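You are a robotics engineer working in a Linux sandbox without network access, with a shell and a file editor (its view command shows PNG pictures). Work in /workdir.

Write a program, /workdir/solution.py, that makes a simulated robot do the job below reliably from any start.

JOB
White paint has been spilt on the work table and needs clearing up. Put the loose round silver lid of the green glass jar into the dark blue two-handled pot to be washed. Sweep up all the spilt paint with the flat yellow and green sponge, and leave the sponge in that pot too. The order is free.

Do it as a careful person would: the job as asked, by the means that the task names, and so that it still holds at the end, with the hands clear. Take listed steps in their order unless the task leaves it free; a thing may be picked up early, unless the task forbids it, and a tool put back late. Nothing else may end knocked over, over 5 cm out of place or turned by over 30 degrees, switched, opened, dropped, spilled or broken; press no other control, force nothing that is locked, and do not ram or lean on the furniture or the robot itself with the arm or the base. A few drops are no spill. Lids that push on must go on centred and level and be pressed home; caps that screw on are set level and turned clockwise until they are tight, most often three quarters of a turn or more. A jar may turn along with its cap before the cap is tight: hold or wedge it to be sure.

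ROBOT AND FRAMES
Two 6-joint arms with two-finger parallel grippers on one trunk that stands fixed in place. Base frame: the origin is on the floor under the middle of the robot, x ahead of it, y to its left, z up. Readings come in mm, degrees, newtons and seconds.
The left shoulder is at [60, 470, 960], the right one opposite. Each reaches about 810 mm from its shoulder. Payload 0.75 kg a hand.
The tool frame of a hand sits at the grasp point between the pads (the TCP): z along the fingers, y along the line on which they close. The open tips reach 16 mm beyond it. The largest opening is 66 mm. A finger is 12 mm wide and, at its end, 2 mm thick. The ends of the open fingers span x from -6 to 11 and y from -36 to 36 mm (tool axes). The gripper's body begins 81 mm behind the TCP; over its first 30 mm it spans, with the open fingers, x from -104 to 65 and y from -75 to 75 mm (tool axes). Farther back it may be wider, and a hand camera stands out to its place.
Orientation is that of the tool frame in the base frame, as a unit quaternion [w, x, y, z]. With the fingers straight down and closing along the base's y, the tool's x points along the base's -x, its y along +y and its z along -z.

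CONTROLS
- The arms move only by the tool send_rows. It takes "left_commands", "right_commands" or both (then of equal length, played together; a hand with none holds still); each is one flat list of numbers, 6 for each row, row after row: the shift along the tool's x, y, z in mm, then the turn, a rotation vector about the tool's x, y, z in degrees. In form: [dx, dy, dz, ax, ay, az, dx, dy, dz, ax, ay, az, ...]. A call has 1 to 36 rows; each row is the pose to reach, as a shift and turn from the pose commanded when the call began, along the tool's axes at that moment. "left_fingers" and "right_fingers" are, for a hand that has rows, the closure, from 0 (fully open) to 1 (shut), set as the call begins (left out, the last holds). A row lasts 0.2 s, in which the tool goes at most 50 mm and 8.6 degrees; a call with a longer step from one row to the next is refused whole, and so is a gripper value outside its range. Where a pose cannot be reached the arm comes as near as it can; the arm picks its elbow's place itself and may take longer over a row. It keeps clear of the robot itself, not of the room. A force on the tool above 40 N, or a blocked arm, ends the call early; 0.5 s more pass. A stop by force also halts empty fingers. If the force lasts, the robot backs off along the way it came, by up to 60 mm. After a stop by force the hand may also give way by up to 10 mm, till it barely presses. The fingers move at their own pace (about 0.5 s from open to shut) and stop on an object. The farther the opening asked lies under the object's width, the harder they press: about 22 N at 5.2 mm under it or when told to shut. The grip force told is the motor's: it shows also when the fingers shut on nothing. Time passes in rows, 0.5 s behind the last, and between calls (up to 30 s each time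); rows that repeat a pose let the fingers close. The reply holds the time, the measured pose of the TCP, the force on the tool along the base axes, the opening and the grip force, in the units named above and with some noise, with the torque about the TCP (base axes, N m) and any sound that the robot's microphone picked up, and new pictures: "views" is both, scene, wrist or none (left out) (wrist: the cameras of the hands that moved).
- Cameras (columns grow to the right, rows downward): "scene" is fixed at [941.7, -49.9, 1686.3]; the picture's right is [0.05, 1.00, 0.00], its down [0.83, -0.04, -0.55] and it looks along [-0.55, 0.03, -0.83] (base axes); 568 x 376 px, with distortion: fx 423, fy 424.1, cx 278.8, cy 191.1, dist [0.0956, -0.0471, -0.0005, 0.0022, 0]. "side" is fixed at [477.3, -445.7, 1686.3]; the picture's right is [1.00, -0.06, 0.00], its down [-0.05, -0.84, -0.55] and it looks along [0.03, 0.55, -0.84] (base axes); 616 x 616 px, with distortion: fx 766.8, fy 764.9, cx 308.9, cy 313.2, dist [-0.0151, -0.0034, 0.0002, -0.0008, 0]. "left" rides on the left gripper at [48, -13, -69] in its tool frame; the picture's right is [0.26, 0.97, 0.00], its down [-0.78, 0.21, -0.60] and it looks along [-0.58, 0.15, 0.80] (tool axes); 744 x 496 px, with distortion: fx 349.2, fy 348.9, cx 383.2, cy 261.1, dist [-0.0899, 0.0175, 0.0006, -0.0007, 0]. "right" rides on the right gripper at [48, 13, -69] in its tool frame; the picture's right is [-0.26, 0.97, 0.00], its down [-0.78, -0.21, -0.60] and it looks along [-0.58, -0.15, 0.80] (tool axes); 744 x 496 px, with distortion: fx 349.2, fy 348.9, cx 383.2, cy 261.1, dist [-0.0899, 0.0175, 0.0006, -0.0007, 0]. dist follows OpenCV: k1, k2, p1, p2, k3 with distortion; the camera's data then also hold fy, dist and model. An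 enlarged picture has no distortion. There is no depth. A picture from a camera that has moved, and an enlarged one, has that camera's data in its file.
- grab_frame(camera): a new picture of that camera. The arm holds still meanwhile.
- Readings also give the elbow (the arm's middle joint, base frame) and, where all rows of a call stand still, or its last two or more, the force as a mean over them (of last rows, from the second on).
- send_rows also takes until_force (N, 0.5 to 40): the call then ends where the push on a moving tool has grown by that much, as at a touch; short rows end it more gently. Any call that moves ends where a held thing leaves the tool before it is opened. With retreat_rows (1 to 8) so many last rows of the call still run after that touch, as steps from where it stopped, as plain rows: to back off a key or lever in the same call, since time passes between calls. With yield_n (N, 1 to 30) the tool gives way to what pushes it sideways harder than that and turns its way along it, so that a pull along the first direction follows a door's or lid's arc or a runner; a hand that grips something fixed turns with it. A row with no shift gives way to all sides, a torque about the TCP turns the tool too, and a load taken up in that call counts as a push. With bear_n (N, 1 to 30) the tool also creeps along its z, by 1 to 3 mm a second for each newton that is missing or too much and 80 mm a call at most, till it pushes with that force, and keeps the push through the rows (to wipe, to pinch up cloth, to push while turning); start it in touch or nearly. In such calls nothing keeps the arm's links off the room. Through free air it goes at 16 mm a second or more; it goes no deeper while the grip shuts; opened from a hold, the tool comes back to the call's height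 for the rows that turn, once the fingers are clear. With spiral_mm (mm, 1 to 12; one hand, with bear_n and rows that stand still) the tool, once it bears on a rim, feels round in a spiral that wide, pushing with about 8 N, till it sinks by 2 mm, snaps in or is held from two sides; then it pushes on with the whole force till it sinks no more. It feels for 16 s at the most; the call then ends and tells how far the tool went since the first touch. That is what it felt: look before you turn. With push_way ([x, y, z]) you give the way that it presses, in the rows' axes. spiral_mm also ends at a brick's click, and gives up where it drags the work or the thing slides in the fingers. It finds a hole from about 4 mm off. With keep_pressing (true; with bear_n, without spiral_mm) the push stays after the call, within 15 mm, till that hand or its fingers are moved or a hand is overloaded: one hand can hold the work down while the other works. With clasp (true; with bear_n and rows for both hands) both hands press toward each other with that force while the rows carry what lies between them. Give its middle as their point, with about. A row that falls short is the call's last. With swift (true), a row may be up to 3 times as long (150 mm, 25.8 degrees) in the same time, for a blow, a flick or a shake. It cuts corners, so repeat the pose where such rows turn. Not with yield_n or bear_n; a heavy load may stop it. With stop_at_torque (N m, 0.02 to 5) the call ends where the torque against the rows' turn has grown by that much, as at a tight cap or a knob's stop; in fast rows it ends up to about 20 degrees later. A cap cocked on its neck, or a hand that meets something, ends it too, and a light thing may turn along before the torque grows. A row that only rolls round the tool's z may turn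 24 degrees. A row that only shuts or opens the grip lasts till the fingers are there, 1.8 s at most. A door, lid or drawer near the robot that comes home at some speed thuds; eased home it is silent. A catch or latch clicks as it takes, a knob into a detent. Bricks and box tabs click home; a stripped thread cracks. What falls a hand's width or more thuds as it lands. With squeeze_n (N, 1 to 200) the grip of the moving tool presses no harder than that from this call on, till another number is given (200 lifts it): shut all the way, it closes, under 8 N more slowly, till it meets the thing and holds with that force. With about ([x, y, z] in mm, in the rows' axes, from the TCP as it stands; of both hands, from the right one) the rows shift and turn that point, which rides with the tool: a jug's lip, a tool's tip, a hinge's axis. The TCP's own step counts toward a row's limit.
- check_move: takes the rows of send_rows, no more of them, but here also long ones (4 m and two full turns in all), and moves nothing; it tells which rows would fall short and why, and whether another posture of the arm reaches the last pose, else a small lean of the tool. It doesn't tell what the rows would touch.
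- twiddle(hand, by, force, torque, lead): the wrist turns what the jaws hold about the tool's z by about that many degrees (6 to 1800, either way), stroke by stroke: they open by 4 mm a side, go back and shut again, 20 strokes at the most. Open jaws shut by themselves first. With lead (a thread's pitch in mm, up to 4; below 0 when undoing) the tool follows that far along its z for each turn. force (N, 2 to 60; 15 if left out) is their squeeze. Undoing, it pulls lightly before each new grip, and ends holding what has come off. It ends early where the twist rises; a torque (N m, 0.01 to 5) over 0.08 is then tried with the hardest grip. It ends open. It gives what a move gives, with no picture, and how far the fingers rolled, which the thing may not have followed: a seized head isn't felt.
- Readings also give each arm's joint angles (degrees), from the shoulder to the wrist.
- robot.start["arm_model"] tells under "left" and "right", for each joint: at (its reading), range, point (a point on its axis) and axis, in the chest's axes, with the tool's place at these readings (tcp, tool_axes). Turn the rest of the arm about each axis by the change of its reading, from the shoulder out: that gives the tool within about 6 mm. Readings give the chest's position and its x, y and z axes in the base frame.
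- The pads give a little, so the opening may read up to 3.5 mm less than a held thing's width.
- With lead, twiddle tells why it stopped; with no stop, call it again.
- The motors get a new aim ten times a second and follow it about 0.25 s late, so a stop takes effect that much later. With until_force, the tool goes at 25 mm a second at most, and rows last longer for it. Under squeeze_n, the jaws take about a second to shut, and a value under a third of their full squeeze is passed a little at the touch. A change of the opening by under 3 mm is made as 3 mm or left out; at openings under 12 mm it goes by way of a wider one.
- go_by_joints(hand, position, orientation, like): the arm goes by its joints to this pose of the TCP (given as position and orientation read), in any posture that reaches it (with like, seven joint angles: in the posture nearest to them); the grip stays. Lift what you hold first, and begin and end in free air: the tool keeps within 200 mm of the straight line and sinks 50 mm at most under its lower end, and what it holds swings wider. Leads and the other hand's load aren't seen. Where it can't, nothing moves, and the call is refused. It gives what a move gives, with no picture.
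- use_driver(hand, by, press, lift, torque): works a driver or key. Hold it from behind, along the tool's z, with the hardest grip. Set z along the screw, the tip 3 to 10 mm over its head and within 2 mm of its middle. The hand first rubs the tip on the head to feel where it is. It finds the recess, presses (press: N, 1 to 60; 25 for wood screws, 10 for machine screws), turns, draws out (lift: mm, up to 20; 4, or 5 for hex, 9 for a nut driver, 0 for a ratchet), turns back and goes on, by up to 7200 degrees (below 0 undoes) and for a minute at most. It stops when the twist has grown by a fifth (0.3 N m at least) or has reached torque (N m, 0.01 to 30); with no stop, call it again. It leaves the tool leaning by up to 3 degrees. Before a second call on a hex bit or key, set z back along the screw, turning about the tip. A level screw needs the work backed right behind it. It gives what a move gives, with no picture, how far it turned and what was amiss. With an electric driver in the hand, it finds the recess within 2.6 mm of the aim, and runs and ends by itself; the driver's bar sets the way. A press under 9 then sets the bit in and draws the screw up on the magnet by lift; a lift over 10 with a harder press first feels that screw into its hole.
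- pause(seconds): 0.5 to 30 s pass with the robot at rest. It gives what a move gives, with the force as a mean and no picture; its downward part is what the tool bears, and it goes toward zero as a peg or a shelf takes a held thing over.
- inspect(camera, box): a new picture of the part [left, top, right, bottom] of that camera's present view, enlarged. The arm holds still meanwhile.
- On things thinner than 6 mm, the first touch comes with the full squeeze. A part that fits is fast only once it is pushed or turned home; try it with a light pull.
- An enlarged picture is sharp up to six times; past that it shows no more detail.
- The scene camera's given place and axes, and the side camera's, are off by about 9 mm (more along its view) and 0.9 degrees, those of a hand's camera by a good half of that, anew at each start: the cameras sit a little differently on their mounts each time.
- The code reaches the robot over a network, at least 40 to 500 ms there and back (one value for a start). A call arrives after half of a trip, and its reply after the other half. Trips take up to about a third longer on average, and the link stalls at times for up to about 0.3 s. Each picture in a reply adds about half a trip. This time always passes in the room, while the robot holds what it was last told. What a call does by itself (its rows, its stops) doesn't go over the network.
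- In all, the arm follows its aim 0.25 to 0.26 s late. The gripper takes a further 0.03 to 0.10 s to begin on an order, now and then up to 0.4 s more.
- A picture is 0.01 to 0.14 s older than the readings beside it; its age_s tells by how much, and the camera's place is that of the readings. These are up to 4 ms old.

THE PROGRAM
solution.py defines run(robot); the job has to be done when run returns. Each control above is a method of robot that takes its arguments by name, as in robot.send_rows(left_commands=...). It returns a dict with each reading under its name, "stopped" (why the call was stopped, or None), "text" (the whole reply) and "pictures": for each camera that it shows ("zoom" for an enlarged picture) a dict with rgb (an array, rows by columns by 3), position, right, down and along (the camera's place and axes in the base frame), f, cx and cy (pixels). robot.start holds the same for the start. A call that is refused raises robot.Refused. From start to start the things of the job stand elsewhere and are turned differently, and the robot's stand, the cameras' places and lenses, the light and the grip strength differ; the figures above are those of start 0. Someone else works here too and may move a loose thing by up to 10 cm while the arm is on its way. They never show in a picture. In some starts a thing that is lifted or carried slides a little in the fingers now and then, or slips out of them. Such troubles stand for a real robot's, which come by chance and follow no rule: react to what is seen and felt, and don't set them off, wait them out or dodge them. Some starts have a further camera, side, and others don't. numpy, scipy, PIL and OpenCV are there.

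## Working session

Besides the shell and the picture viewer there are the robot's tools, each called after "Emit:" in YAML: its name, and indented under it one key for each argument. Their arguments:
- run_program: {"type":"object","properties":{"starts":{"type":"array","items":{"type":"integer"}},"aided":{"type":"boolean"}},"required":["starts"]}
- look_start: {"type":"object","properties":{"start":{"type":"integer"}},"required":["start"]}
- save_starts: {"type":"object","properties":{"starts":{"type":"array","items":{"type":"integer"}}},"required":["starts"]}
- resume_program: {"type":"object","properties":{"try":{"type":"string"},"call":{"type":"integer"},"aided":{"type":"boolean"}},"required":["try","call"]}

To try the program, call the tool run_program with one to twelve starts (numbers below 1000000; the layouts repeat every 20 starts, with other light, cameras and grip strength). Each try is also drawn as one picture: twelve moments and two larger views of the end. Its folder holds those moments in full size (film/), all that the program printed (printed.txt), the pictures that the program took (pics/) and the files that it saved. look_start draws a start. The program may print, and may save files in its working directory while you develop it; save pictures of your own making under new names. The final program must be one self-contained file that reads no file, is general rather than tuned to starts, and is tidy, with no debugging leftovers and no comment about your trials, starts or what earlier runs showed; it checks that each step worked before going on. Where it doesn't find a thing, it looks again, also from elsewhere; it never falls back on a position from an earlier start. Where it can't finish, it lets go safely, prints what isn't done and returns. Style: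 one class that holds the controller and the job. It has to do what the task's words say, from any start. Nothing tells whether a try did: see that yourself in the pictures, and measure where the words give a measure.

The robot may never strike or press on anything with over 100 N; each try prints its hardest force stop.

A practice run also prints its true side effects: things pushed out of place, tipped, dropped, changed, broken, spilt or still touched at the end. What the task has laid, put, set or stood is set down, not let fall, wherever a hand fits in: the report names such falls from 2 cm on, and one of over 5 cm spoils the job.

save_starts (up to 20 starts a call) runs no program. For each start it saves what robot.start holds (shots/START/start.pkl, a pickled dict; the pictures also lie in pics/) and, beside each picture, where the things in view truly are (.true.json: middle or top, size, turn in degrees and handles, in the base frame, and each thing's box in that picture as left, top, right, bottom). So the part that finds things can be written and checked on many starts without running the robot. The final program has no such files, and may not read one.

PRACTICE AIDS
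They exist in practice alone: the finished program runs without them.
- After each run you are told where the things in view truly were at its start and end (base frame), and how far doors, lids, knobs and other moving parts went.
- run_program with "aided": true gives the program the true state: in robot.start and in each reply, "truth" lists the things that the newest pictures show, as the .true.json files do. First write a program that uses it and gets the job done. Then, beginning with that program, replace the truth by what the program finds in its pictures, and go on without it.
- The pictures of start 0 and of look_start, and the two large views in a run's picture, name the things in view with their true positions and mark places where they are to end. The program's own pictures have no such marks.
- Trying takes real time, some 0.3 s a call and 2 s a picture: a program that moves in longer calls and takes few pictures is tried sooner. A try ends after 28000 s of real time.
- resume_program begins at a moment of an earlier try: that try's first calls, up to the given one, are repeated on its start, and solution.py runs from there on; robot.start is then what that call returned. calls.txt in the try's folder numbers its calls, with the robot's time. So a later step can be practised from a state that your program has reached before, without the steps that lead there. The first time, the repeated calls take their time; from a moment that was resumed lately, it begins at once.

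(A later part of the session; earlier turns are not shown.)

View /workdir/view/a.png

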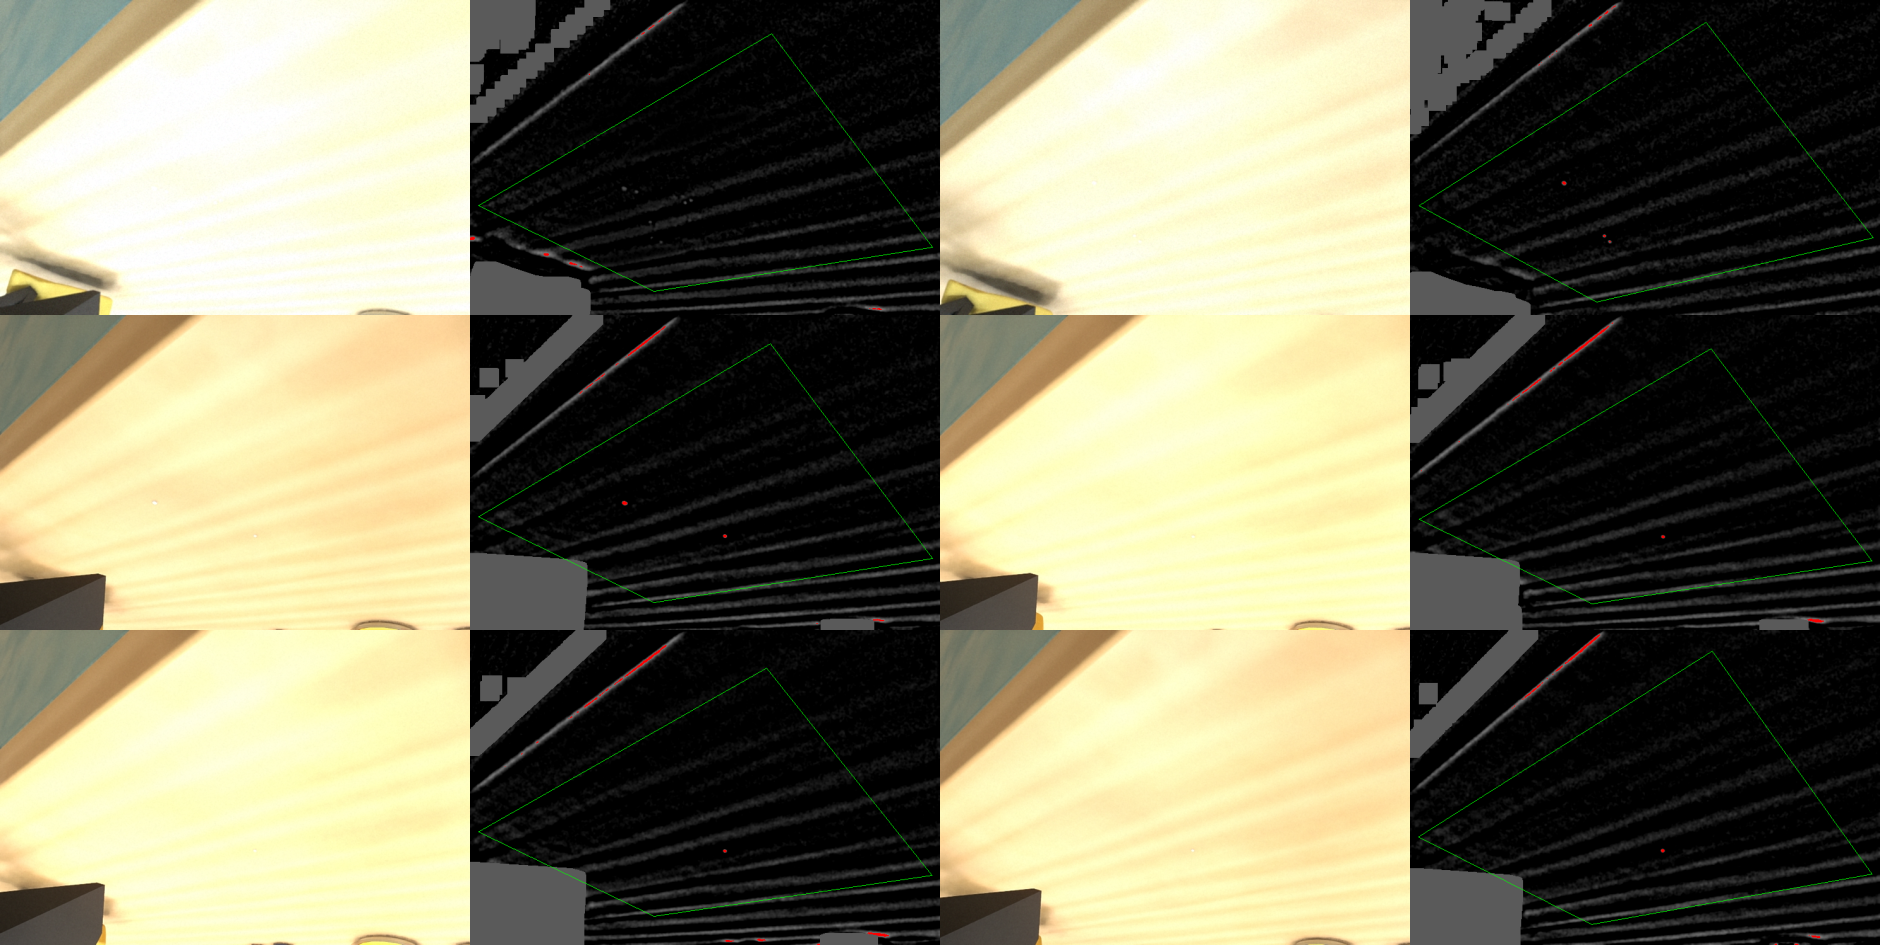

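```bash
cd /workdir && wc -l src/*.py && cat mk.sh && cat src/a_head.py src/a2_const.py src/b_ctl.py
```

```text
   22 src/a2_const.py
  223 src/a_head.py
  143 src/b_ctl.py
  278 src/c_see.py
  172 src/d_plan.py
  115 src/e_sponge.py
   30 src/f_lid.py
  127 src/g_pot.py
   95 src/h_job.py
    4 src/z_run.py
 1209 total
#!/bin/bash
# mk.sh extra-files... : builds solution.py
cd /workdir; cat src/a_head.py src/a2_const.py src/[b-z]_*.py "$@" > solution.py; python3 -m py_compile solution.py
"""Sweeps up the spilt paint with the sponge, then puts sponge and jar lid into the pot.

Lengths are in mm and angles in degrees. A pose is a 4 x 4 matrix in the robot's base frame.
"""
from contextlib import suppress
from functools import partial
from itertools import product
from types import SimpleNamespace

import cv2
import numpy as np
from scipy.ndimage import gaussian_filter1d
from scipy.optimize import differential_evolution, least_squares
from scipy.spatial.transform import Rotation

# The arms.
SHOULDER = {'left': np.array([60., 470, 960]), 'right': np.array([60., -470, 960])}
UPPER_ARM, FOREARM, HAND_LENGTH, ELBOW_BEND = 305.94, 300., 199.75, 11.31
EASY_REACH, FULL_REACH = 572., 586.  # from shoulder to wrist
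NEAR_ENOUGH = 648.  # from the left shoulder to the pot's middle, for the fingers to reach its floor
OPEN = 66.
FINGERTIPS = np.array([3., 0, 16])
# Per joint: how far it gives (degrees per N m), and how far its aim must lead it either way.
GIVE = np.array([.2, .385, .22, .8, .35, 0])
LEAD_FORTH = np.array([.1, .85, .33, .08, .15, 0])
LEAD_BACK = -np.array([.1, 1.45, .42, .08, .15, 0])

# The things.
TABLE, TABLE_FRONT, WORK_BACK = 860., 500., 765.
POT_FLOOR, POT_RIM, POT_INNER, POT_OUTER = TABLE + 5, TABLE + 100, 91., 94.5
HANDLE_REACH, HANDLE_HALF_WIDTH, HANDLE_DROP = 132., 30., 12.  # from the middle of the rim
LID_RADIUS, LID_FLAT, LID_HEIGHT = 29., 27.7, 15.
JAR_RADIUS, JAR_FILL, JAR_TOP = 34., TABLE + 66, TABLE + 108
SPONGE = np.array([47.5, 32.5, 16.])  # half of its length, width and thickness


def shift(x=0., y=0., z=0.):
    pose = np.eye(4)
    pose[:3, 3] = x, y, z
    return pose


def spin(x=0., y=0., z=0.):
    """The turn by a rotation vector."""
    pose = np.eye(4)
    pose[:3, :3] = cv2.Rodrigues(np.radians([x, y, z]))[0]
    return pose


def pointing(heading, tilt, lean=0., roll=0.):
    """A hand that points down, its fingers tilted forward by tilt and sideways by lean."""
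    return spin(z=heading) @ spin(y=-tilt) @ spin(x=lean) @ np.diag([-1., 1, -1, 1]) @ spin(z=roll)


def nudged(pose, change):
    """The pose shifted by change[:3] and turned on the spot by change[3:], in base axes."""
    return shift(*(pose[:3, 3] + change[:3])) @ spin(*change[3:]) @ shift(*-pose[:3, 3]) @ pose


def step_between(start, end):
    """Shift and rotation vector from one pose to another, in the axes of the first."""
    step = np.linalg.solve(start, end)
    return np.r_[step[:3, 3], Rotation.from_matrix(step[:3, :3]).as_rotvec(degrees=True)]


def place(pose, points):
    return points @ pose[:3, :3].T + pose[:3, 3]


def bearing(vector):
    return np.degrees(np.arctan2(vector[1], vector[0]))


def arm_frames(hand, joints):
    """The frames of the six joints, and of the tool after them."""
    waist = shift(*SHOULDER[hand]) @ spin(z=joints[0])
    upper = waist @ spin(y=joints[1] + ELBOW_BEND)
    elbow = upper @ shift(z=UPPER_ARM) @ spin(y=joints[2] - ELBOW_BEND)
    forearm = elbow @ shift(z=FOREARM) @ spin(z=joints[3])
    wrist = forearm @ spin(y=joints[4])
    flange = wrist @ spin(z=joints[5])
    return waist, upper, elbow, forearm, wrist, flange, flange @ shift(z=HAND_LENGTH)


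def to_wrist(hand, pose):
    return pose[:3, 3] - HAND_LENGTH * pose[:3, 2] - SHOULDER[hand]


def hoisted(hand, pose, height):
    """The pose swung up round the shoulder by about that height, which takes no more reach."""
    x, y, _ = pose[:3, 3] - SHOULDER[hand]
    swing = spin(*np.degrees(height / (x * x + y * y)) * np.array([y, -x, 0]))
    return shift(*SHOULDER[hand]) @ swing @ shift(*-SHOULDER[hand]) @ pose


def line_between(start, end, count):
    """That many poses on the straight way, the end included."""
    return [start @ shift(*part[:3]) @ spin(*part[3:])
            for part in np.linspace(0, step_between(start, end), count + 1)[1:]]


def arm_joints(hand, pose):
    """The joint angles for a tool pose, with the elbow up."""
    wrist = to_wrist(hand, pose)
    span = min(np.linalg.norm(wrist), UPPER_ARM + FOREARM - 1e-6)
    slope = np.arctan2(np.hypot(*wrist[:2]), wrist[2])
    excess = UPPER_ARM ** 2 - FOREARM ** 2
    upper = np.degrees(slope - np.arccos((span ** 2 + excess) / (2 * UPPER_ARM * span)))
    fore = np.degrees(slope + np.arccos((span ** 2 - excess) / (2 * FOREARM * span)))
    rest = (spin(z=bearing(wrist)) @ spin(y=fore))[:3, :3].T @ pose[:3, :3]
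    return np.array([bearing(wrist), upper - ELBOW_BEND, fore - upper + ELBOW_BEND, bearing(rest[:, 2]),
                     np.degrees(np.arccos(np.clip(rest[2, 2], -1, 1))), bearing(rest[2, :2] * [-1, 1])])


def outside(*excesses):
    """How far points stay from a body, given by how far each lies beyond each of its bounds."""
    return (np.linalg.norm(np.maximum(excesses, 0), axis=0) + np.minimum(np.max(excesses, 0), 0)).min()


def pot_clearance(pot, points):
    x, y, z = place(np.linalg.inv(pot), points).T
    return min(outside(np.hypot(x, y) - POT_OUTER, z),
               outside(abs(x) - HANDLE_REACH - 4, abs(y) - HANDLE_HALF_WIDTH - 10, abs(z + HANDLE_DROP) - 5))


def rounded(length, width, radius, z, count=5):
    """Points round a level rectangle with round corners, given by its half sides."""
    points = []
    for quarter, signs in enumerate(((1, 1), (-1, 1), (-1, -1), (1, -1))):
        angles = np.radians(90 * quarter + np.linspace(0, 90, count))
        corner = np.multiply(signs, (length - radius, width - radius))
        points.append(np.c_[corner + radius * np.c_[np.cos(angles), np.sin(angles)], np.full(count, z)])
    return np.vstack(points)


def circle(radius, z=0.):
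    return rounded(radius, radius, radius, z, 13)


def wire_frame(*sections):
    """Points along the edges of a body with rectangular sections (z, x0, x1, y0, y1)."""
    rings = [np.array([[x0, y0, z], [x1, y0, z], [x1, y1, z], [x0, y1, z]], float)
             for z, x0, x1, y0, y1 in sections]
    edges = [edge for ring in rings for edge in zip(ring, np.roll(ring, 1, 0))]
    edges += [edge for rings_pair in zip(rings, rings[1:]) for edge in zip(*rings_pair)]
    return np.vstack([np.linspace(a, b, int(np.linalg.norm(a - b) / 5) + 2) for a, b in edges])


def hand_shape(hand, opening=OPEN):
    """Points on a hand's fingers and body, in its tool frame."""
    finger = FINGER + [0, opening / 2, 0]
    points = np.vstack([finger, finger * [1, -1, 1], LEFT_HAND_BODY])
    return points if hand == 'left' else points * [1, -1, 1]


def finger_edges():
    """Points on the open fingers' outline as their camera sees it, and the outline's directions there."""
    points, directions = [], []
    for side in (1, -1):
        mirror = np.array([1., side, 1])
        for corner, way, length, sense in (((7.6, 35, 16), (.2, .43, -1), 20, -1),
                                           ((7.6, 32.93, 16), (-1, 0, 0), 8, 1),
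                                           ((-2.15, 32.93, 16), (-.356, .098, -1), 28, 1)):
            for distance in np.linspace(2, length, 8):
                points.append((corner + distance * np.array(way)) * mirror)
                directions.append(way * mirror * side * sense)
    return np.array(points), np.array(directions)


def project(view, points):
    """The pixels of points given in the camera's own frame."""
    flat = points[..., :2] / np.maximum(points[..., 2:], 1.)
    x, y = flat[..., 0], flat[..., 1]
    r2 = np.minimum(x * x + y * y, 2.)
    k1, k2, p1, p2, k3 = view.distortion
    gain = 1 + r2 * (k1 + r2 * (k2 + r2 * k3))
    return view.centre + view.focus * np.stack([x * gain + 2 * p1 * x * y + p2 * (r2 + 2 * x * x),
                                                y * gain + p1 * (r2 + 2 * y * y) + 2 * p2 * x * y], -1)


def sample(image, pixels):
    """The image's values at a table of pixels, NaN outside it."""
    return cv2.remap(image, pixels.astype(np.float32), None, cv2.INTER_LINEAR,
                     borderMode=cv2.BORDER_CONSTANT, borderValue=(np.nan,) * 4)


def steepest_fall(image, pixels, normals, reach):
    """Where near each pixel the image falls most steeply along the normal, and how steeply."""
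    offsets = np.arange(-reach - 2, reach + 2.01, .5)
    profiles = sample(image, pixels[:, None] + normals[:, None] * offsets[:, None])
    falls = -2 * np.nan_to_num(gaussian_filter1d(profiles, 1.5, axis=1, order=1, mode='nearest'))
    best = np.argmax(falls[:, 3:-3], 1) + 3
    before, peak, after = (falls[np.arange(len(best)), best + k] for k in (-1, 0, 1))
    between = np.clip((before - after) / np.minimum(before - 2 * peak + after, -1e-9), -1, 1)
    return pixels + normals * (offsets[best] + between / 4)[:, None], peak


def silhouette(points, pixels):
    """Evenly spread points on the outline of a convex body, with outward normals in the picture."""
    starts = cv2.convexHull(pixels.astype(np.float32), returnPoints=False)[:, 0]
    ends = np.roll(starts, -1)
    sides = pixels[ends] - pixels[starts]
    lengths = np.linalg.norm(sides, axis=1)
    passed = np.r_[0, np.cumsum(lengths)]
    marks = (np.arange(120) + .5) / 120 * passed[-1]
    k = np.searchsorted(passed, marks) - 1
    shares = ((marks - passed[k]) / lengths[k])[:, None]
    return (points[starts[k]] * (1 - shares) + points[ends[k]] * shares,
            sides[k][:, ::-1] * [1, -1] / lengths[k, None])


def ramp(values, zero, one):
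    return np.clip((values - zero) / (one - zero), 0, 1)


def mean_over(image, stencil):
    """The mean of the known values under a stencil at each place; NaN where most are unknown."""
    kernel = stencil.astype(np.float32) / stencil.sum()
    total, known = (cv2.filter2D(part.astype(np.float32), -1, kernel, borderType=cv2.BORDER_CONSTANT)
                    for part in (np.nan_to_num(image), np.isfinite(image)))
    return total / np.where(known > .45, known, np.nan)


FINGER = wire_frame((16, -2, 8, 0, 2), (-30, -19, 22, 4, 25), (-50, -27, 28, 6, 28),
                    (-58, -21, 21, 7, 28), (-80, -21, 21, 7, 28))
LEFT_HAND_BODY = np.vstack([  # the rail, the camera and its stalk, the box opposite, the wrist
    wire_frame((-80, -21, 21, -76, 76), (-105, -21, 21, -76, 76)),
    wire_frame((-68, 46, 66, -26, -4), (-90, 46, 66, -26, -4)),
    wire_frame((-84, 21, 46, -16, -2), (-92, 21, 46, -16, -2)),
    wire_frame((-91, -98, -92, -23, 23), (-110, -105, -52, -23, 23), (-135, -72, -24, -23, 23)),
    wire_frame((-105, -24, 24, -21, 21), (-200, -28, 28, -28, 28))])
LID_BODY = np.vstack([circle(LID_RADIUS), circle(LID_RADIUS, -LID_HEIGHT)])
SPONGE_PAD = np.vstack([rounded(47.5, 32.2, 8, 9), rounded(47.5, 32.2, 8, 14.7), rounded(46.2, 30.9, 6.7, 16)])
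SPONGE_BODY = np.vstack([SPONGE_PAD, rounded(47.2, 32.6, 9.2, 9), rounded(47.2, 32.6, 9.2, -15)])
HANDLE_PROBES = np.vstack([  # outside the bent rod, on it and inside it
    np.vstack([np.linspace((inward, -22, 0), (inward, 22, 0), 12)]
              + [np.linspace((10, side * (27 - inward), 0), (26, side * (29 - inward), 0), 6) for side in (1, -1)])
    for inward in (-10, 0, 10)])
HANDOVER = shift(595, -50, 1035) @ spin(z=78) @ spin(y=-45)  # a pose of the sponge that suits both arms
CELL = 2.
GRID = np.dstack(np.mgrid[TABLE_FRONT:WORK_BACK + 50:CELL, -560:560:CELL])
WORK_AREA = (GRID[..., 0] > TABLE_FRONT + 35) & (GRID[..., 0] < WORK_BACK - 15)
STENCIL = np.dstack(np.mgrid[-110:111:CELL, -110:111:CELL])


class PaintCleaner:
    """The arms' controller, the cameras' eyes and the job.

    A step that fails raises RuntimeError with the reason.
    """

    def __init__(self, robot):
        self.robot = robot
        self.reading = robot.start
        # Per hand: what its readings are off by (as for nudged), and its camera in the tool frame.
        self.bias = {hand: np.zeros(6) for hand in SHOULDER}
        self.stated_mount = {
            hand: np.linalg.solve(self.read_pose(hand), self.stated_camera(robot.start['pictures'][hand]))
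            for hand in SHOULDER}
        self.mount = dict(self.stated_mount)
        self.finger_pictures = {hand: [] for hand in SHOULDER}
        self.wood_colours = {hand: [] for hand in SHOULDER}
        self.holding = {hand: None for hand in SHOULDER}
        self.handled = set()  # the names of the things that have been in a hand
        self.pot = None
        self.pot_heading = None
        self.pot_view = None
        self.jar = None
        self.pot_home = None  # its pose before it was first slid
        self.pot_least_y = np.inf  # the sponge may lie to the right of where the pot has stood
        self.lid = None  # while it lies on the table
        self.lid_spot = None  # once it lies in the pot, in the pot's frame
        self.paint = None  # the cells of GRID that the pool covered

    # ---- Moving

    def read_pose(self, hand):
        pose = shift(*self.reading[hand + '_position'])
        w, x, y, z = self.reading[hand + '_orientation']
        pose[:3, :3] = Rotation.from_quat([x, y, z, w]).as_matrix()
        return pose

    def pose(self, hand):
        """Where the hand truly is, as far as the pictures have shown."""
        return nudged(self.read_pose(hand), self.bias[hand])

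    def reach(self, hand, pose):
        return np.linalg.norm(to_wrist(hand, nudged(pose, -self.bias[hand])))

    def within_reach(self, hand, pose):
        """The pose, drawn in where it would all but straighten the elbow."""
        outward = to_wrist(hand, pose)
        return shift(*outward / np.linalg.norm(outward) * min(0., FULL_REACH + 4 - self.reach(hand, pose))) @ pose

    def strain(self, hand, joints):
        """How far each joint's aim lies from its reading, reckoned from the load on the motors."""
        *frames, _ = arm_frames(hand, joints)
        force = np.array(self.reading[hand + '_wrist_force'])
        wrist = frames[-1][:3, 3]
        torques = [frame[:3, axis] @ (np.cross(wrist - frame[:3, 3], force) / 1000
                                      + self.reading[hand + '_torque'])
                   for frame, axis in zip(frames, (2, 1, 1, 2, 1, 2))]
        return -GIVE * torques

    def rows_along(self, hand, poses):
        """One row for each of these poses, with each joint's aim leading it through its friction."""
        settled = arm_joints(hand, self.read_pose(hand))
        strain = self.strain(hand, settled)
        commanded = arm_frames(hand, settled + strain)[-1]
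        lead = np.clip(strain, LEAD_BACK, LEAD_FORTH)
        track = [settled] + [arm_joints(hand, nudged(pose, -self.bias[hand])) for pose in poses]
        rows = []
        for joints, ahead in zip(track, track[1:] + track[-1:]):
            moving = np.abs(ahead - settled) > .1
            lead = np.where(moving, np.where(ahead > settled, LEAD_FORTH, LEAD_BACK), lead)
            settled = np.where(moving, ahead, settled)
            rows.append(step_between(commanded, arm_frames(hand, joints + lead)[-1]))
        count = int(max(np.linalg.norm(rows[0][:3]) / 45, np.linalg.norm(rows[0][3:]) / 8)) + 1
        return [*np.linspace(0, rows[0], count + 1)[1:-1], *rows]

    def send(self, hand, rows, closure=None, **options):
        """Plays rows, and tells whether they ran to their end."""
        options[hand + '_commands'] = np.ravel(rows).astype(float).tolist()
        if closure is not None:
            options[hand + '_fingers'] = float(closure)
        self.reading = self.robot.send_rows(**options)
        stopped = self.reading['stopped']
        # A soft load can seem to leave the hand, and a stretched arm reads its own friction as force.
        harmless = stopped and ('left the tool' in stopped or self.reach(hand, self.pose(hand)) > EASY_REACH)
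        if stopped and not harmless:
            raise RuntimeError(stopped)
        return not stopped

    def move(self, hand, *goals, pace=22.):
        """Goes through the goals in straight lines, at pace mm a row, and minds what the hand holds."""
        poses = [self.pose(hand)]
        for goal in goals:
            step = step_between(poses[-1], goal)
            count = int(max(np.linalg.norm(step[:3]) / pace, np.linalg.norm(step[3:]) / min(5, pace / 2))) + 1
            poses += line_between(poses[-1], goal, count)
        poses = [self.within_reach(hand, pose) for pose in poses[1:]]
        for _ in range(len(poses) // 10 + 4):
            batch = poses[:30]
            rows = self.rows_along(hand, batch)
            began = self.pose(hand)
            complete = self.send(hand, rows + rows[-1:] * 2)
            self.check_hold(hand)
            if complete:
                if np.linalg.norm(step_between(self.pose(hand), batch[-1])) > 40:
                    raise RuntimeError(f'the {hand} arm does not get there')
                poses = poses[len(batch):]
            else:
                gaps = [np.linalg.norm(step_between(self.pose(hand), pose)) for pose in [began] + batch]
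                poses = poses[min(np.argmin(np.round(np.array(gaps) / pace)), len(poses) - 1):]
            if not poses:
                return
        raise RuntimeError(f'the {hand} arm keeps stopping')

    def lift(self, hand, height, pace=12.):
        self.move(hand, hoisted(hand, self.pose(hand), height), pace=pace)

    def set_fingers(self, hand, opening):
        for _ in range(3):
            if self.send(hand, np.zeros((4, 6)), 1 - opening / OPEN):
                return

    def grips_something(self, hand):
        return self.reading[hand + '_grip_width'] > 3 and self.reading[hand + '_finger_force'] > 1.5

    def take_on(self, hand, name, body, pose):
        """Notes what the hand now holds, and where in its tool frame."""
        self.holding[hand] = SimpleNamespace(name=name, body=body, pose=pose)
        self.handled.add(name)

    def load(self, hand, scale=1.):
        """The points of what the hand holds, in its tool frame: a list of one body or of none."""
        thing = self.holding[hand]
        return [place(thing.pose, thing.body * scale)] if thing else []

    def check_hold(self, hand):
        if self.holding[hand] and not self.grips_something(hand):
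            thing, self.holding[hand] = self.holding[hand], None
            raise RuntimeError(f'the {thing.name} slipped out of the {hand} hand')

    def let_go(self, hand, opening=OPEN):
        self.holding[hand] = None
        self.set_fingers(hand, opening)
```

```bash
cd /workdir && cat src/c_see.py
```

```text
    # ---- Seeing

    @staticmethod
    def stated_camera(picture):
        camera = shift(*picture['position'])
        axes = np.array([picture['right'], picture['down'], picture['along']]).T
        camera[:3, :3] = Rotation.from_matrix(axes).as_matrix()
        return camera

    def make_view(self, picture, hand=None):
        """A picture with its camera's data and maps (0 to 1) of the colours that the things have."""
        rgb = cv2.GaussianBlur(picture['rgb'].astype(np.float32), (0, 0), .7)
        view = SimpleNamespace(
            hand=hand, rgb=rgb, anchor=self.read_pose(hand) if hand else self.stated_camera(picture),
            focus=np.array([picture['f'], picture.get('fy', picture['f'])]),
            centre=np.array([picture['cx'], picture['cy']]), distortion=picture.get('dist', np.zeros(5)))
        blind = np.zeros(rgb.shape[:2], np.float32)
        if hand:
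            finger = FINGER[FINGER[:, 2] > -60] + [0, self.reading[hand + '_grip_width'] / 2, 0]
            for points in (finger, finger * [1, -1, 1], *self.load(hand, 1.15)):
                hull = cv2.convexHull(project(view, place(np.linalg.inv(self.mount[hand]), points)).astype(np.int32))
                cv2.fillConvexPoly(blind, hull, np.nan)
                cv2.polylines(blind, [hull], True, np.nan, 9)
        red, green, view.blue = np.moveaxis(rgb + 10, 2, 0) + blind
        view.coolness = np.log(view.blue / red)
        view.green = ramp((green - np.maximum(red, view.blue)) / green, -.05, .2)
        view.vivid = ramp((green - view.blue) / green, .3, .55)
        wood_cool, wood_red = self.wood_colour(view, red)
        cool, light = view.coolness - wood_cool, red / wood_red
        plain = ramp(cool, .75, .55) * ramp(view.green, .75, .35)
        view.white = plain * ramp(cool, .06, .26) * ramp(light, .35, .6)
        view.spongy = ramp(np.maximum(view.green, view.vivid), .3, .6)
        view.enamel = np.maximum(plain * ramp(cool, .06, .26) * ramp(light, .3, .9), ramp(view.blue, 240, 265))
        view.silver = plain * ramp(cool, 0, .23) * ramp(light, .2, .35)
        return view

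    def uncluttered(self, view, margin):
        """A view's coolness, with NaN at green, yellow and dark things and up to that far round the pot."""
        coolness = np.where((view.green > .5) | (view.vivid > .5) | (view.blue < 45), np.nan, view.coolness)
        if self.pot is not None:
            pot = place(self.pot, np.vstack([circle(POT_OUTER + margin, z) for z in (0, TABLE - POT_RIM)]))
            cv2.fillConvexPoly(coolness, cv2.convexHull(self.pixels(view, pot).astype(np.int32)), np.nan)
        return coolness

    def wood_colour(self, view, red):
        """The table's coolness and red as a camera sees them; for a hand's, over all its pictures so far."""
        colours = self.wood_colours.get(view.hand, [])
        cool, red = (self.from_above(view, image, TABLE) for image in (self.uncluttered(view, 10), red))
        wooden = WORK_AREA & np.isfinite(cool) & (red > 90)
        if wooden.sum() > 300:
            colours.append((np.percentile(cool[wooden], 25), np.median(red[wooden])))
        return np.median(colours or [(-.38, 235.)], 0)

    def look(self, hand):
        self.send(hand, np.zeros((1, 6)), views='wrist')
        self.check_hold(hand)
        return self.make_view(self.reading['pictures'][hand], hand)

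    def fixed_views(self):
        for camera in ('scene', 'side'):
            if camera in self.robot.start['pictures']:
                yield self.make_view(self.robot.grab_frame(camera=camera)['pictures'][camera])

    def camera(self, view, bias=None):
        if not view.hand:
            return view.anchor
        return nudged(view.anchor, self.bias[view.hand] if bias is None else bias) @ self.mount[view.hand]

    def pixels(self, view, points, bias=None):
        return project(view, place(np.linalg.inv(self.camera(view, bias)), points))

    def from_above(self, view, image, height):
        """The image as a map of the work area at that height, with cells as in GRID."""
        return sample(image, self.pixels(view, np.dstack([GRID, np.full(GRID.shape[:2], height)])))

    def calibrate(self, view):
        """Finds how a hand's camera sits on its mount, from the outline of the open fingers."""
        self.finger_pictures[view.hand].append(view.rgb.mean(2))
        darkness = -np.max(self.finger_pictures[view.hand], 0)
        stated = self.stated_mount[view.hand]
        points, directions = finger_edges()

        def seen(change, points):
            return project(view, place(np.linalg.inv(nudged(stated, change)), points))

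        def normals(change):
            along = seen(change, points + .1 * directions) - seen(change, points)
            return along[:, ::-1] * [-1, 1] / np.linalg.norm(along, axis=1)[:, None]

        shifts = np.mgrid[-18:18.1:1.2, -18:18.1:1.2, -20:20.1:2].reshape(3, -1).T
        change = np.zeros(6)
        outlines, across = seen(change, points - shifts[:, None]), 4 * normals(change)
        smooth = cv2.GaussianBlur(np.maximum(darkness, -130), (0, 0), 2)
        contrast = np.nan_to_num(sample(smooth, outlines - across) - sample(smooth, outlines + across))
        change[:3] = shifts[np.argmax(contrast.mean(1))]
        for reach in (8, 4, 2):
            outward = normals(change)
            edges, strength = steepest_fall(darkness, seen(change, points), outward, reach)
            change = least_squares(
                lambda c: np.r_[((seen(c, points) - edges) * outward).sum(1) * (strength > 8) / .4,
                                c[:3] / 6, c[3:] / .35], change, loss='soft_l1').x
        self.mount[view.hand] = nudged(stated, change)

    def fit(self, view, pose, outlines, doubt, bias_doubt=0., reach=30):
        """Lays a thing's outlines on the edges in a view.

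        Each outline is a convex body, a map that is high inside it, and a test for its usable points.
        The doubts say how far the pose and the hand's bias may be off. Returns the pose, the bias and
        the share of the outlines that lies on edges.
        """
        bias = self.bias.get(view.hand, np.zeros(6))
        scale = np.r_[doubt, bias_doubt * np.array([0, 0, 3, 1, 1, 0])]
        free = np.flatnonzero(scale)

        def state(guess):
            change = np.zeros(12)
            change[free] = guess * scale[free]
            return nudged(pose, change[:6]), bias + change[6:]

        def seen(guess, points):
            thing, hand_bias = state(guess)
            return self.pixels(view, place(thing, points), hand_bias)

        def before_lens(body):
            x, y, z = place(np.linalg.solve(self.camera(view), pose), body).T
            return body[z > .55 * np.hypot(x, y)]

        outlines = [(before_lens(body), image, usable) for body, image, usable in outlines]
        if any(len(body) < 5 for body, _, _ in outlines):
            return pose, bias, 0.
        guess = np.zeros(len(free))
        for width in [reach] + [width for width in (30, 20, 12, 6, 3, 2) if width <= reach]:
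            found, sought = [], 0
            for body, image, usable in outlines:
                points, normals = silhouette(body, seen(guess, body))
                edges, strength = steepest_fall(image, seen(guess, points), normals, width)
                wanted = usable(points) if usable else np.ones(len(points), bool)
                in_sight = np.isfinite(sample(image, seen(guess, points)[None])[0])
                sought += max(np.sum(wanted & in_sight), .25 * wanted.sum())
                found.append(np.c_[points, normals, edges][wanted & (strength > .07)])
            points, normals, edges = np.split(np.vstack(found), [3, 5], axis=1)

            def misses(guess):
                return ((seen(guess, points) - edges) * normals).sum(1) / 1.5

            guess = least_squares(lambda g: np.r_[misses(g), g], guess, f_scale=max(1., width / 10),
                                  loss='soft_l1' if width > 20 else 'cauchy').x
        return *state(guess), np.sum(np.abs(misses(guess)) < 1.4) / max(sought, 1)

    def best_match(self, image, shapes, allowed):
        """The place and number of the shape that best covers a patch of a map, and how well (0 to 1).

        A shape is a function that tells how far points lie outside it.
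        """
        best = (None, None, 0.)
        for number, shape in enumerate(shapes):
            distance = shape(STENCIL)
            score = mean_over(image, distance < -4) - mean_over(image, (distance > 4) & (distance < 14))
            score = np.where(allowed, np.nan_to_num(score), 0)
            cell = np.unravel_index(np.argmax(score), score.shape)
            if score[cell] > best[2]:
                best = (GRID[cell], number, score[cell])
        return best

    def spot_disc(self, view, image, radius, height, allowed, least_score=.35):
        """Roughly where a level disc of that map's colour lies, or None."""
        centre, _, score = self.best_match(self.from_above(view, image, height),
                                           [lambda points: np.linalg.norm(points, axis=-1) - radius], allowed)
        return shift(*centre, height) if score > least_score else None

    def from_pot(self):
        return np.linalg.norm(GRID - self.pot[:2, 3], axis=-1)

    def spot_pot(self, view):
        return self.spot_disc(view, np.maximum(view.white, view.enamel), POT_INNER, POT_RIM,
                              np.abs(GRID[..., 1]) < 300, .2)

    def handle_heading(self, view, pot, default):
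        """The way from the pot's near handle, a thin dark rod, to its middle; the default if none shows."""
        headings = range(-110, 50, 2)
        points = np.array([[place(pot @ spin(z=heading), HANDLE_PROBES + (error - HANDLE_REACH, 0, -HANDLE_DROP))
                            for error in range(-8, 9, 2)] for heading in headings])
        brightness = sample(view.blue, self.pixels(view, points.reshape(len(headings), -1, 3)))
        beyond, rod, inside = np.split(np.log(brightness).reshape(points.shape[:3]), 3, axis=2)
        scores = np.nan_to_num(np.clip(np.minimum(beyond, inside) - rod, 0, .5)).mean(2).max(1)
        return headings[np.argmax(scores)] if scores.max() > .2 else default

    def spot_jar(self, view, lid):
        near = np.linalg.norm(GRID - lid[:2, 3], axis=-1) < 220
        return self.spot_disc(view, view.green, JAR_RADIUS - 4, JAR_FILL, near)

    def spot_lid(self, view):
        """Roughly where a disc of the lid's size is cooler in colour than the wood all round it, or None."""
        height = TABLE + LID_HEIGHT
        coolness = cv2.GaussianBlur(self.from_above(view, self.uncluttered(view, 5), height), (3, 3), 0)
        inner, outer = (np.array([np.roll(coolness, offset, (0, 1))
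                                  for offset in np.round(circle(radius / CELL)[::2, :2]).astype(int)])
                        for radius in (LID_FLAT - 10, LID_FLAT + 9))
        steps = ramp(np.fmin.reduce(inner) - outer + 0 * inner, .02, .08)
        score = np.nansum(steps, 0) / np.maximum(np.isfinite(steps).sum(0), .7 * len(steps))
        score *= (self.from_pot() > POT_OUTER + 15) & (GRID[..., 1] > -100) & (GRID[..., 0] < WORK_BACK - 15)
        score = cv2.GaussianBlur(score, (0, 0), 1.5)
        return shift(*GRID.reshape(-1, 2)[np.argmax(score)], height) if score.max() > .65 else None

    def spot_sponge(self, view):
        headings = np.arange(-50, 130, 10)
        shapes = [lambda points, heading=heading: (np.abs(points @ spin(z=heading)[:2, :2]) - SPONGE[:2]).max(-1)
                  for heading in headings]
        centre, number, score = self.best_match(
            self.from_above(view, view.green, TABLE + 2 * SPONGE[2]), shapes,
            (GRID[..., 0] < WORK_BACK) & (GRID[..., 1] < self.pot[1, 3] + 60))
        return shift(*centre, TABLE + SPONGE[2]) @ spin(z=headings[number]) if score > .45 else None

    def spot_paint(self, view):
        """The cells of GRID that the pool of paint covers, or None."""
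        allowed = WORK_AREA & (GRID[..., 1] < self.pot[1, 3] - POT_OUTER)
        coolness = self.from_above(view, view.coolness, TABLE)[allowed]
        wood = np.median(np.r_[coolness[np.isfinite(coolness)], 0])
        paint = view.white * ramp(view.coolness - wood, .03, .15)
        pool = self.spot_disc(view, paint, 32., TABLE, allowed, .45)
        if pool is None:
            return None
        near = np.linalg.norm(GRID - pool[:2, 3], axis=-1) < 60
        return GRID[near & allowed & (self.from_above(view, paint, TABLE) > .5)]

    def fit_pot(self, view, pot, doubt=25., bias_doubt=1., reach=40):
        """Fits the rim, also with a short reach, at which bright things behind it do not draw it off."""
        rim = (circle(POT_INNER + 2), np.maximum(view.enamel, view.spongy),
               lambda points: np.linalg.norm(points, axis=1) > POT_INNER + 1)
        return max((self.fit(view, pot, [rim], [doubt, doubt, 0, 0, 0, 0], bias_doubt, width) for width in (reach, 12)),
                   key=lambda result: result[2])

    def fit_lid(self, view, lid, doubt=20., bias_doubt=1., reach=30):
        return self.fit(view, lid, [(circle(LID_FLAT), view.silver, None)], [doubt, doubt, 0, 0, 0, 0],
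                        bias_doubt, reach)

    def fit_sponge(self, view, sponge, doubt=20., bias_doubt=1., reach=30):
        outlines = [(SPONGE_PAD, view.green, None), (SPONGE_BODY, view.vivid, lambda points: points[:, 2] < 9.01)]
        return self.fit(view, sponge, outlines, [doubt, doubt, 0, 0, 0, doubt / 2], bias_doubt, reach)

    def fit_free_end(self, view, sponge):
        """Fits the half of the sponge that stands out of the other hand, starting from its yellow patch."""
        foam = self.pixels(view, place(sponge, SPONGE_BODY[SPONGE_BODY[:, 2] < 9.01]))
        expected = cv2.moments(cv2.convexHull(foam.astype(np.float32)))
        middle = np.array([expected['m10'], expected['m01']]) / expected['m00']
        _, _, stats, centres = cv2.connectedComponentsWithStats((view.vivid > .4).astype(np.uint8))
        weights = stats[1:, cv2.CC_STAT_AREA] * (np.linalg.norm(centres[1:] - middle, axis=1) < 130)
        if weights.max(initial=0) < expected['m00'] / 4:
            return sponge, self.bias[view.hand], 0.
        camera = self.camera(view)
        offset = (centres[1 + np.argmax(weights)] - middle) / view.focus * np.linalg.solve(camera, sponge)[2, 3]
        outlines = [(SPONGE_PAD, view.green, lambda points: points[:, 0] > 0),
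                    (SPONGE_BODY, view.vivid, lambda points: (points[:, 0] > 0) & (points[:, 2] < 9.01))]
        return self.fit(view, shift(*camera[:3, :2] @ offset) @ sponge, outlines, [6, 6, 6, 4, 4, 4], reach=20)

    def within_pot(self, image):
        """A map of the newest view of the pot, with NaN outside the pot's opening."""
        rim = self.pixels(self.pot_view, place(self.pot, circle(POT_INNER - 6)))
        return cv2.fillConvexPoly(np.full_like(image, np.nan), rim.astype(np.int32), 0.) + image

    def lid_in_pot(self):
        """The pose of the lid, which is warmer in colour than the pot's enamel, or None. Glare has no colour."""
        coolness = self.within_pot(self.pot_view.coolness)
        coloured = np.isfinite(coolness) & (self.pot_view.rgb.max(2) < 248)
        warm = ramp(np.median(np.r_[coolness[coloured], 0]) - coolness, .02, .08) * coloured
        return self.spot_disc(self.pot_view, warm, LID_RADIUS + 2, POT_FLOOR + LID_HEIGHT / 2,
                              self.from_pot() < POT_INNER - 20, .52)

    def sponge_in_pot(self):
        return np.nanmean(ramp(self.within_pot(self.pot_view.spongy), .5, .9)) > .015

    def paint_in(self, view):
        """A map as in GRID: 1 at the edges of wet paint and at its drops, 0 on bare wood, else NaN."""
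        contrasts = [cv2.GaussianBlur(image, (0, 0), 1) - cv2.GaussianBlur(image, (29, 29), 6)
                     for image in (self.uncluttered(view, 18), np.log(view.blue))]
        contrast = np.minimum(*contrasts)
        paint = cv2.dilate((contrast > .06).astype(np.float32), np.ones((5, 5))) + 0 * contrast
        return np.where(WORK_AREA, np.round(self.from_above(view, paint, TABLE)), np.nan)
```

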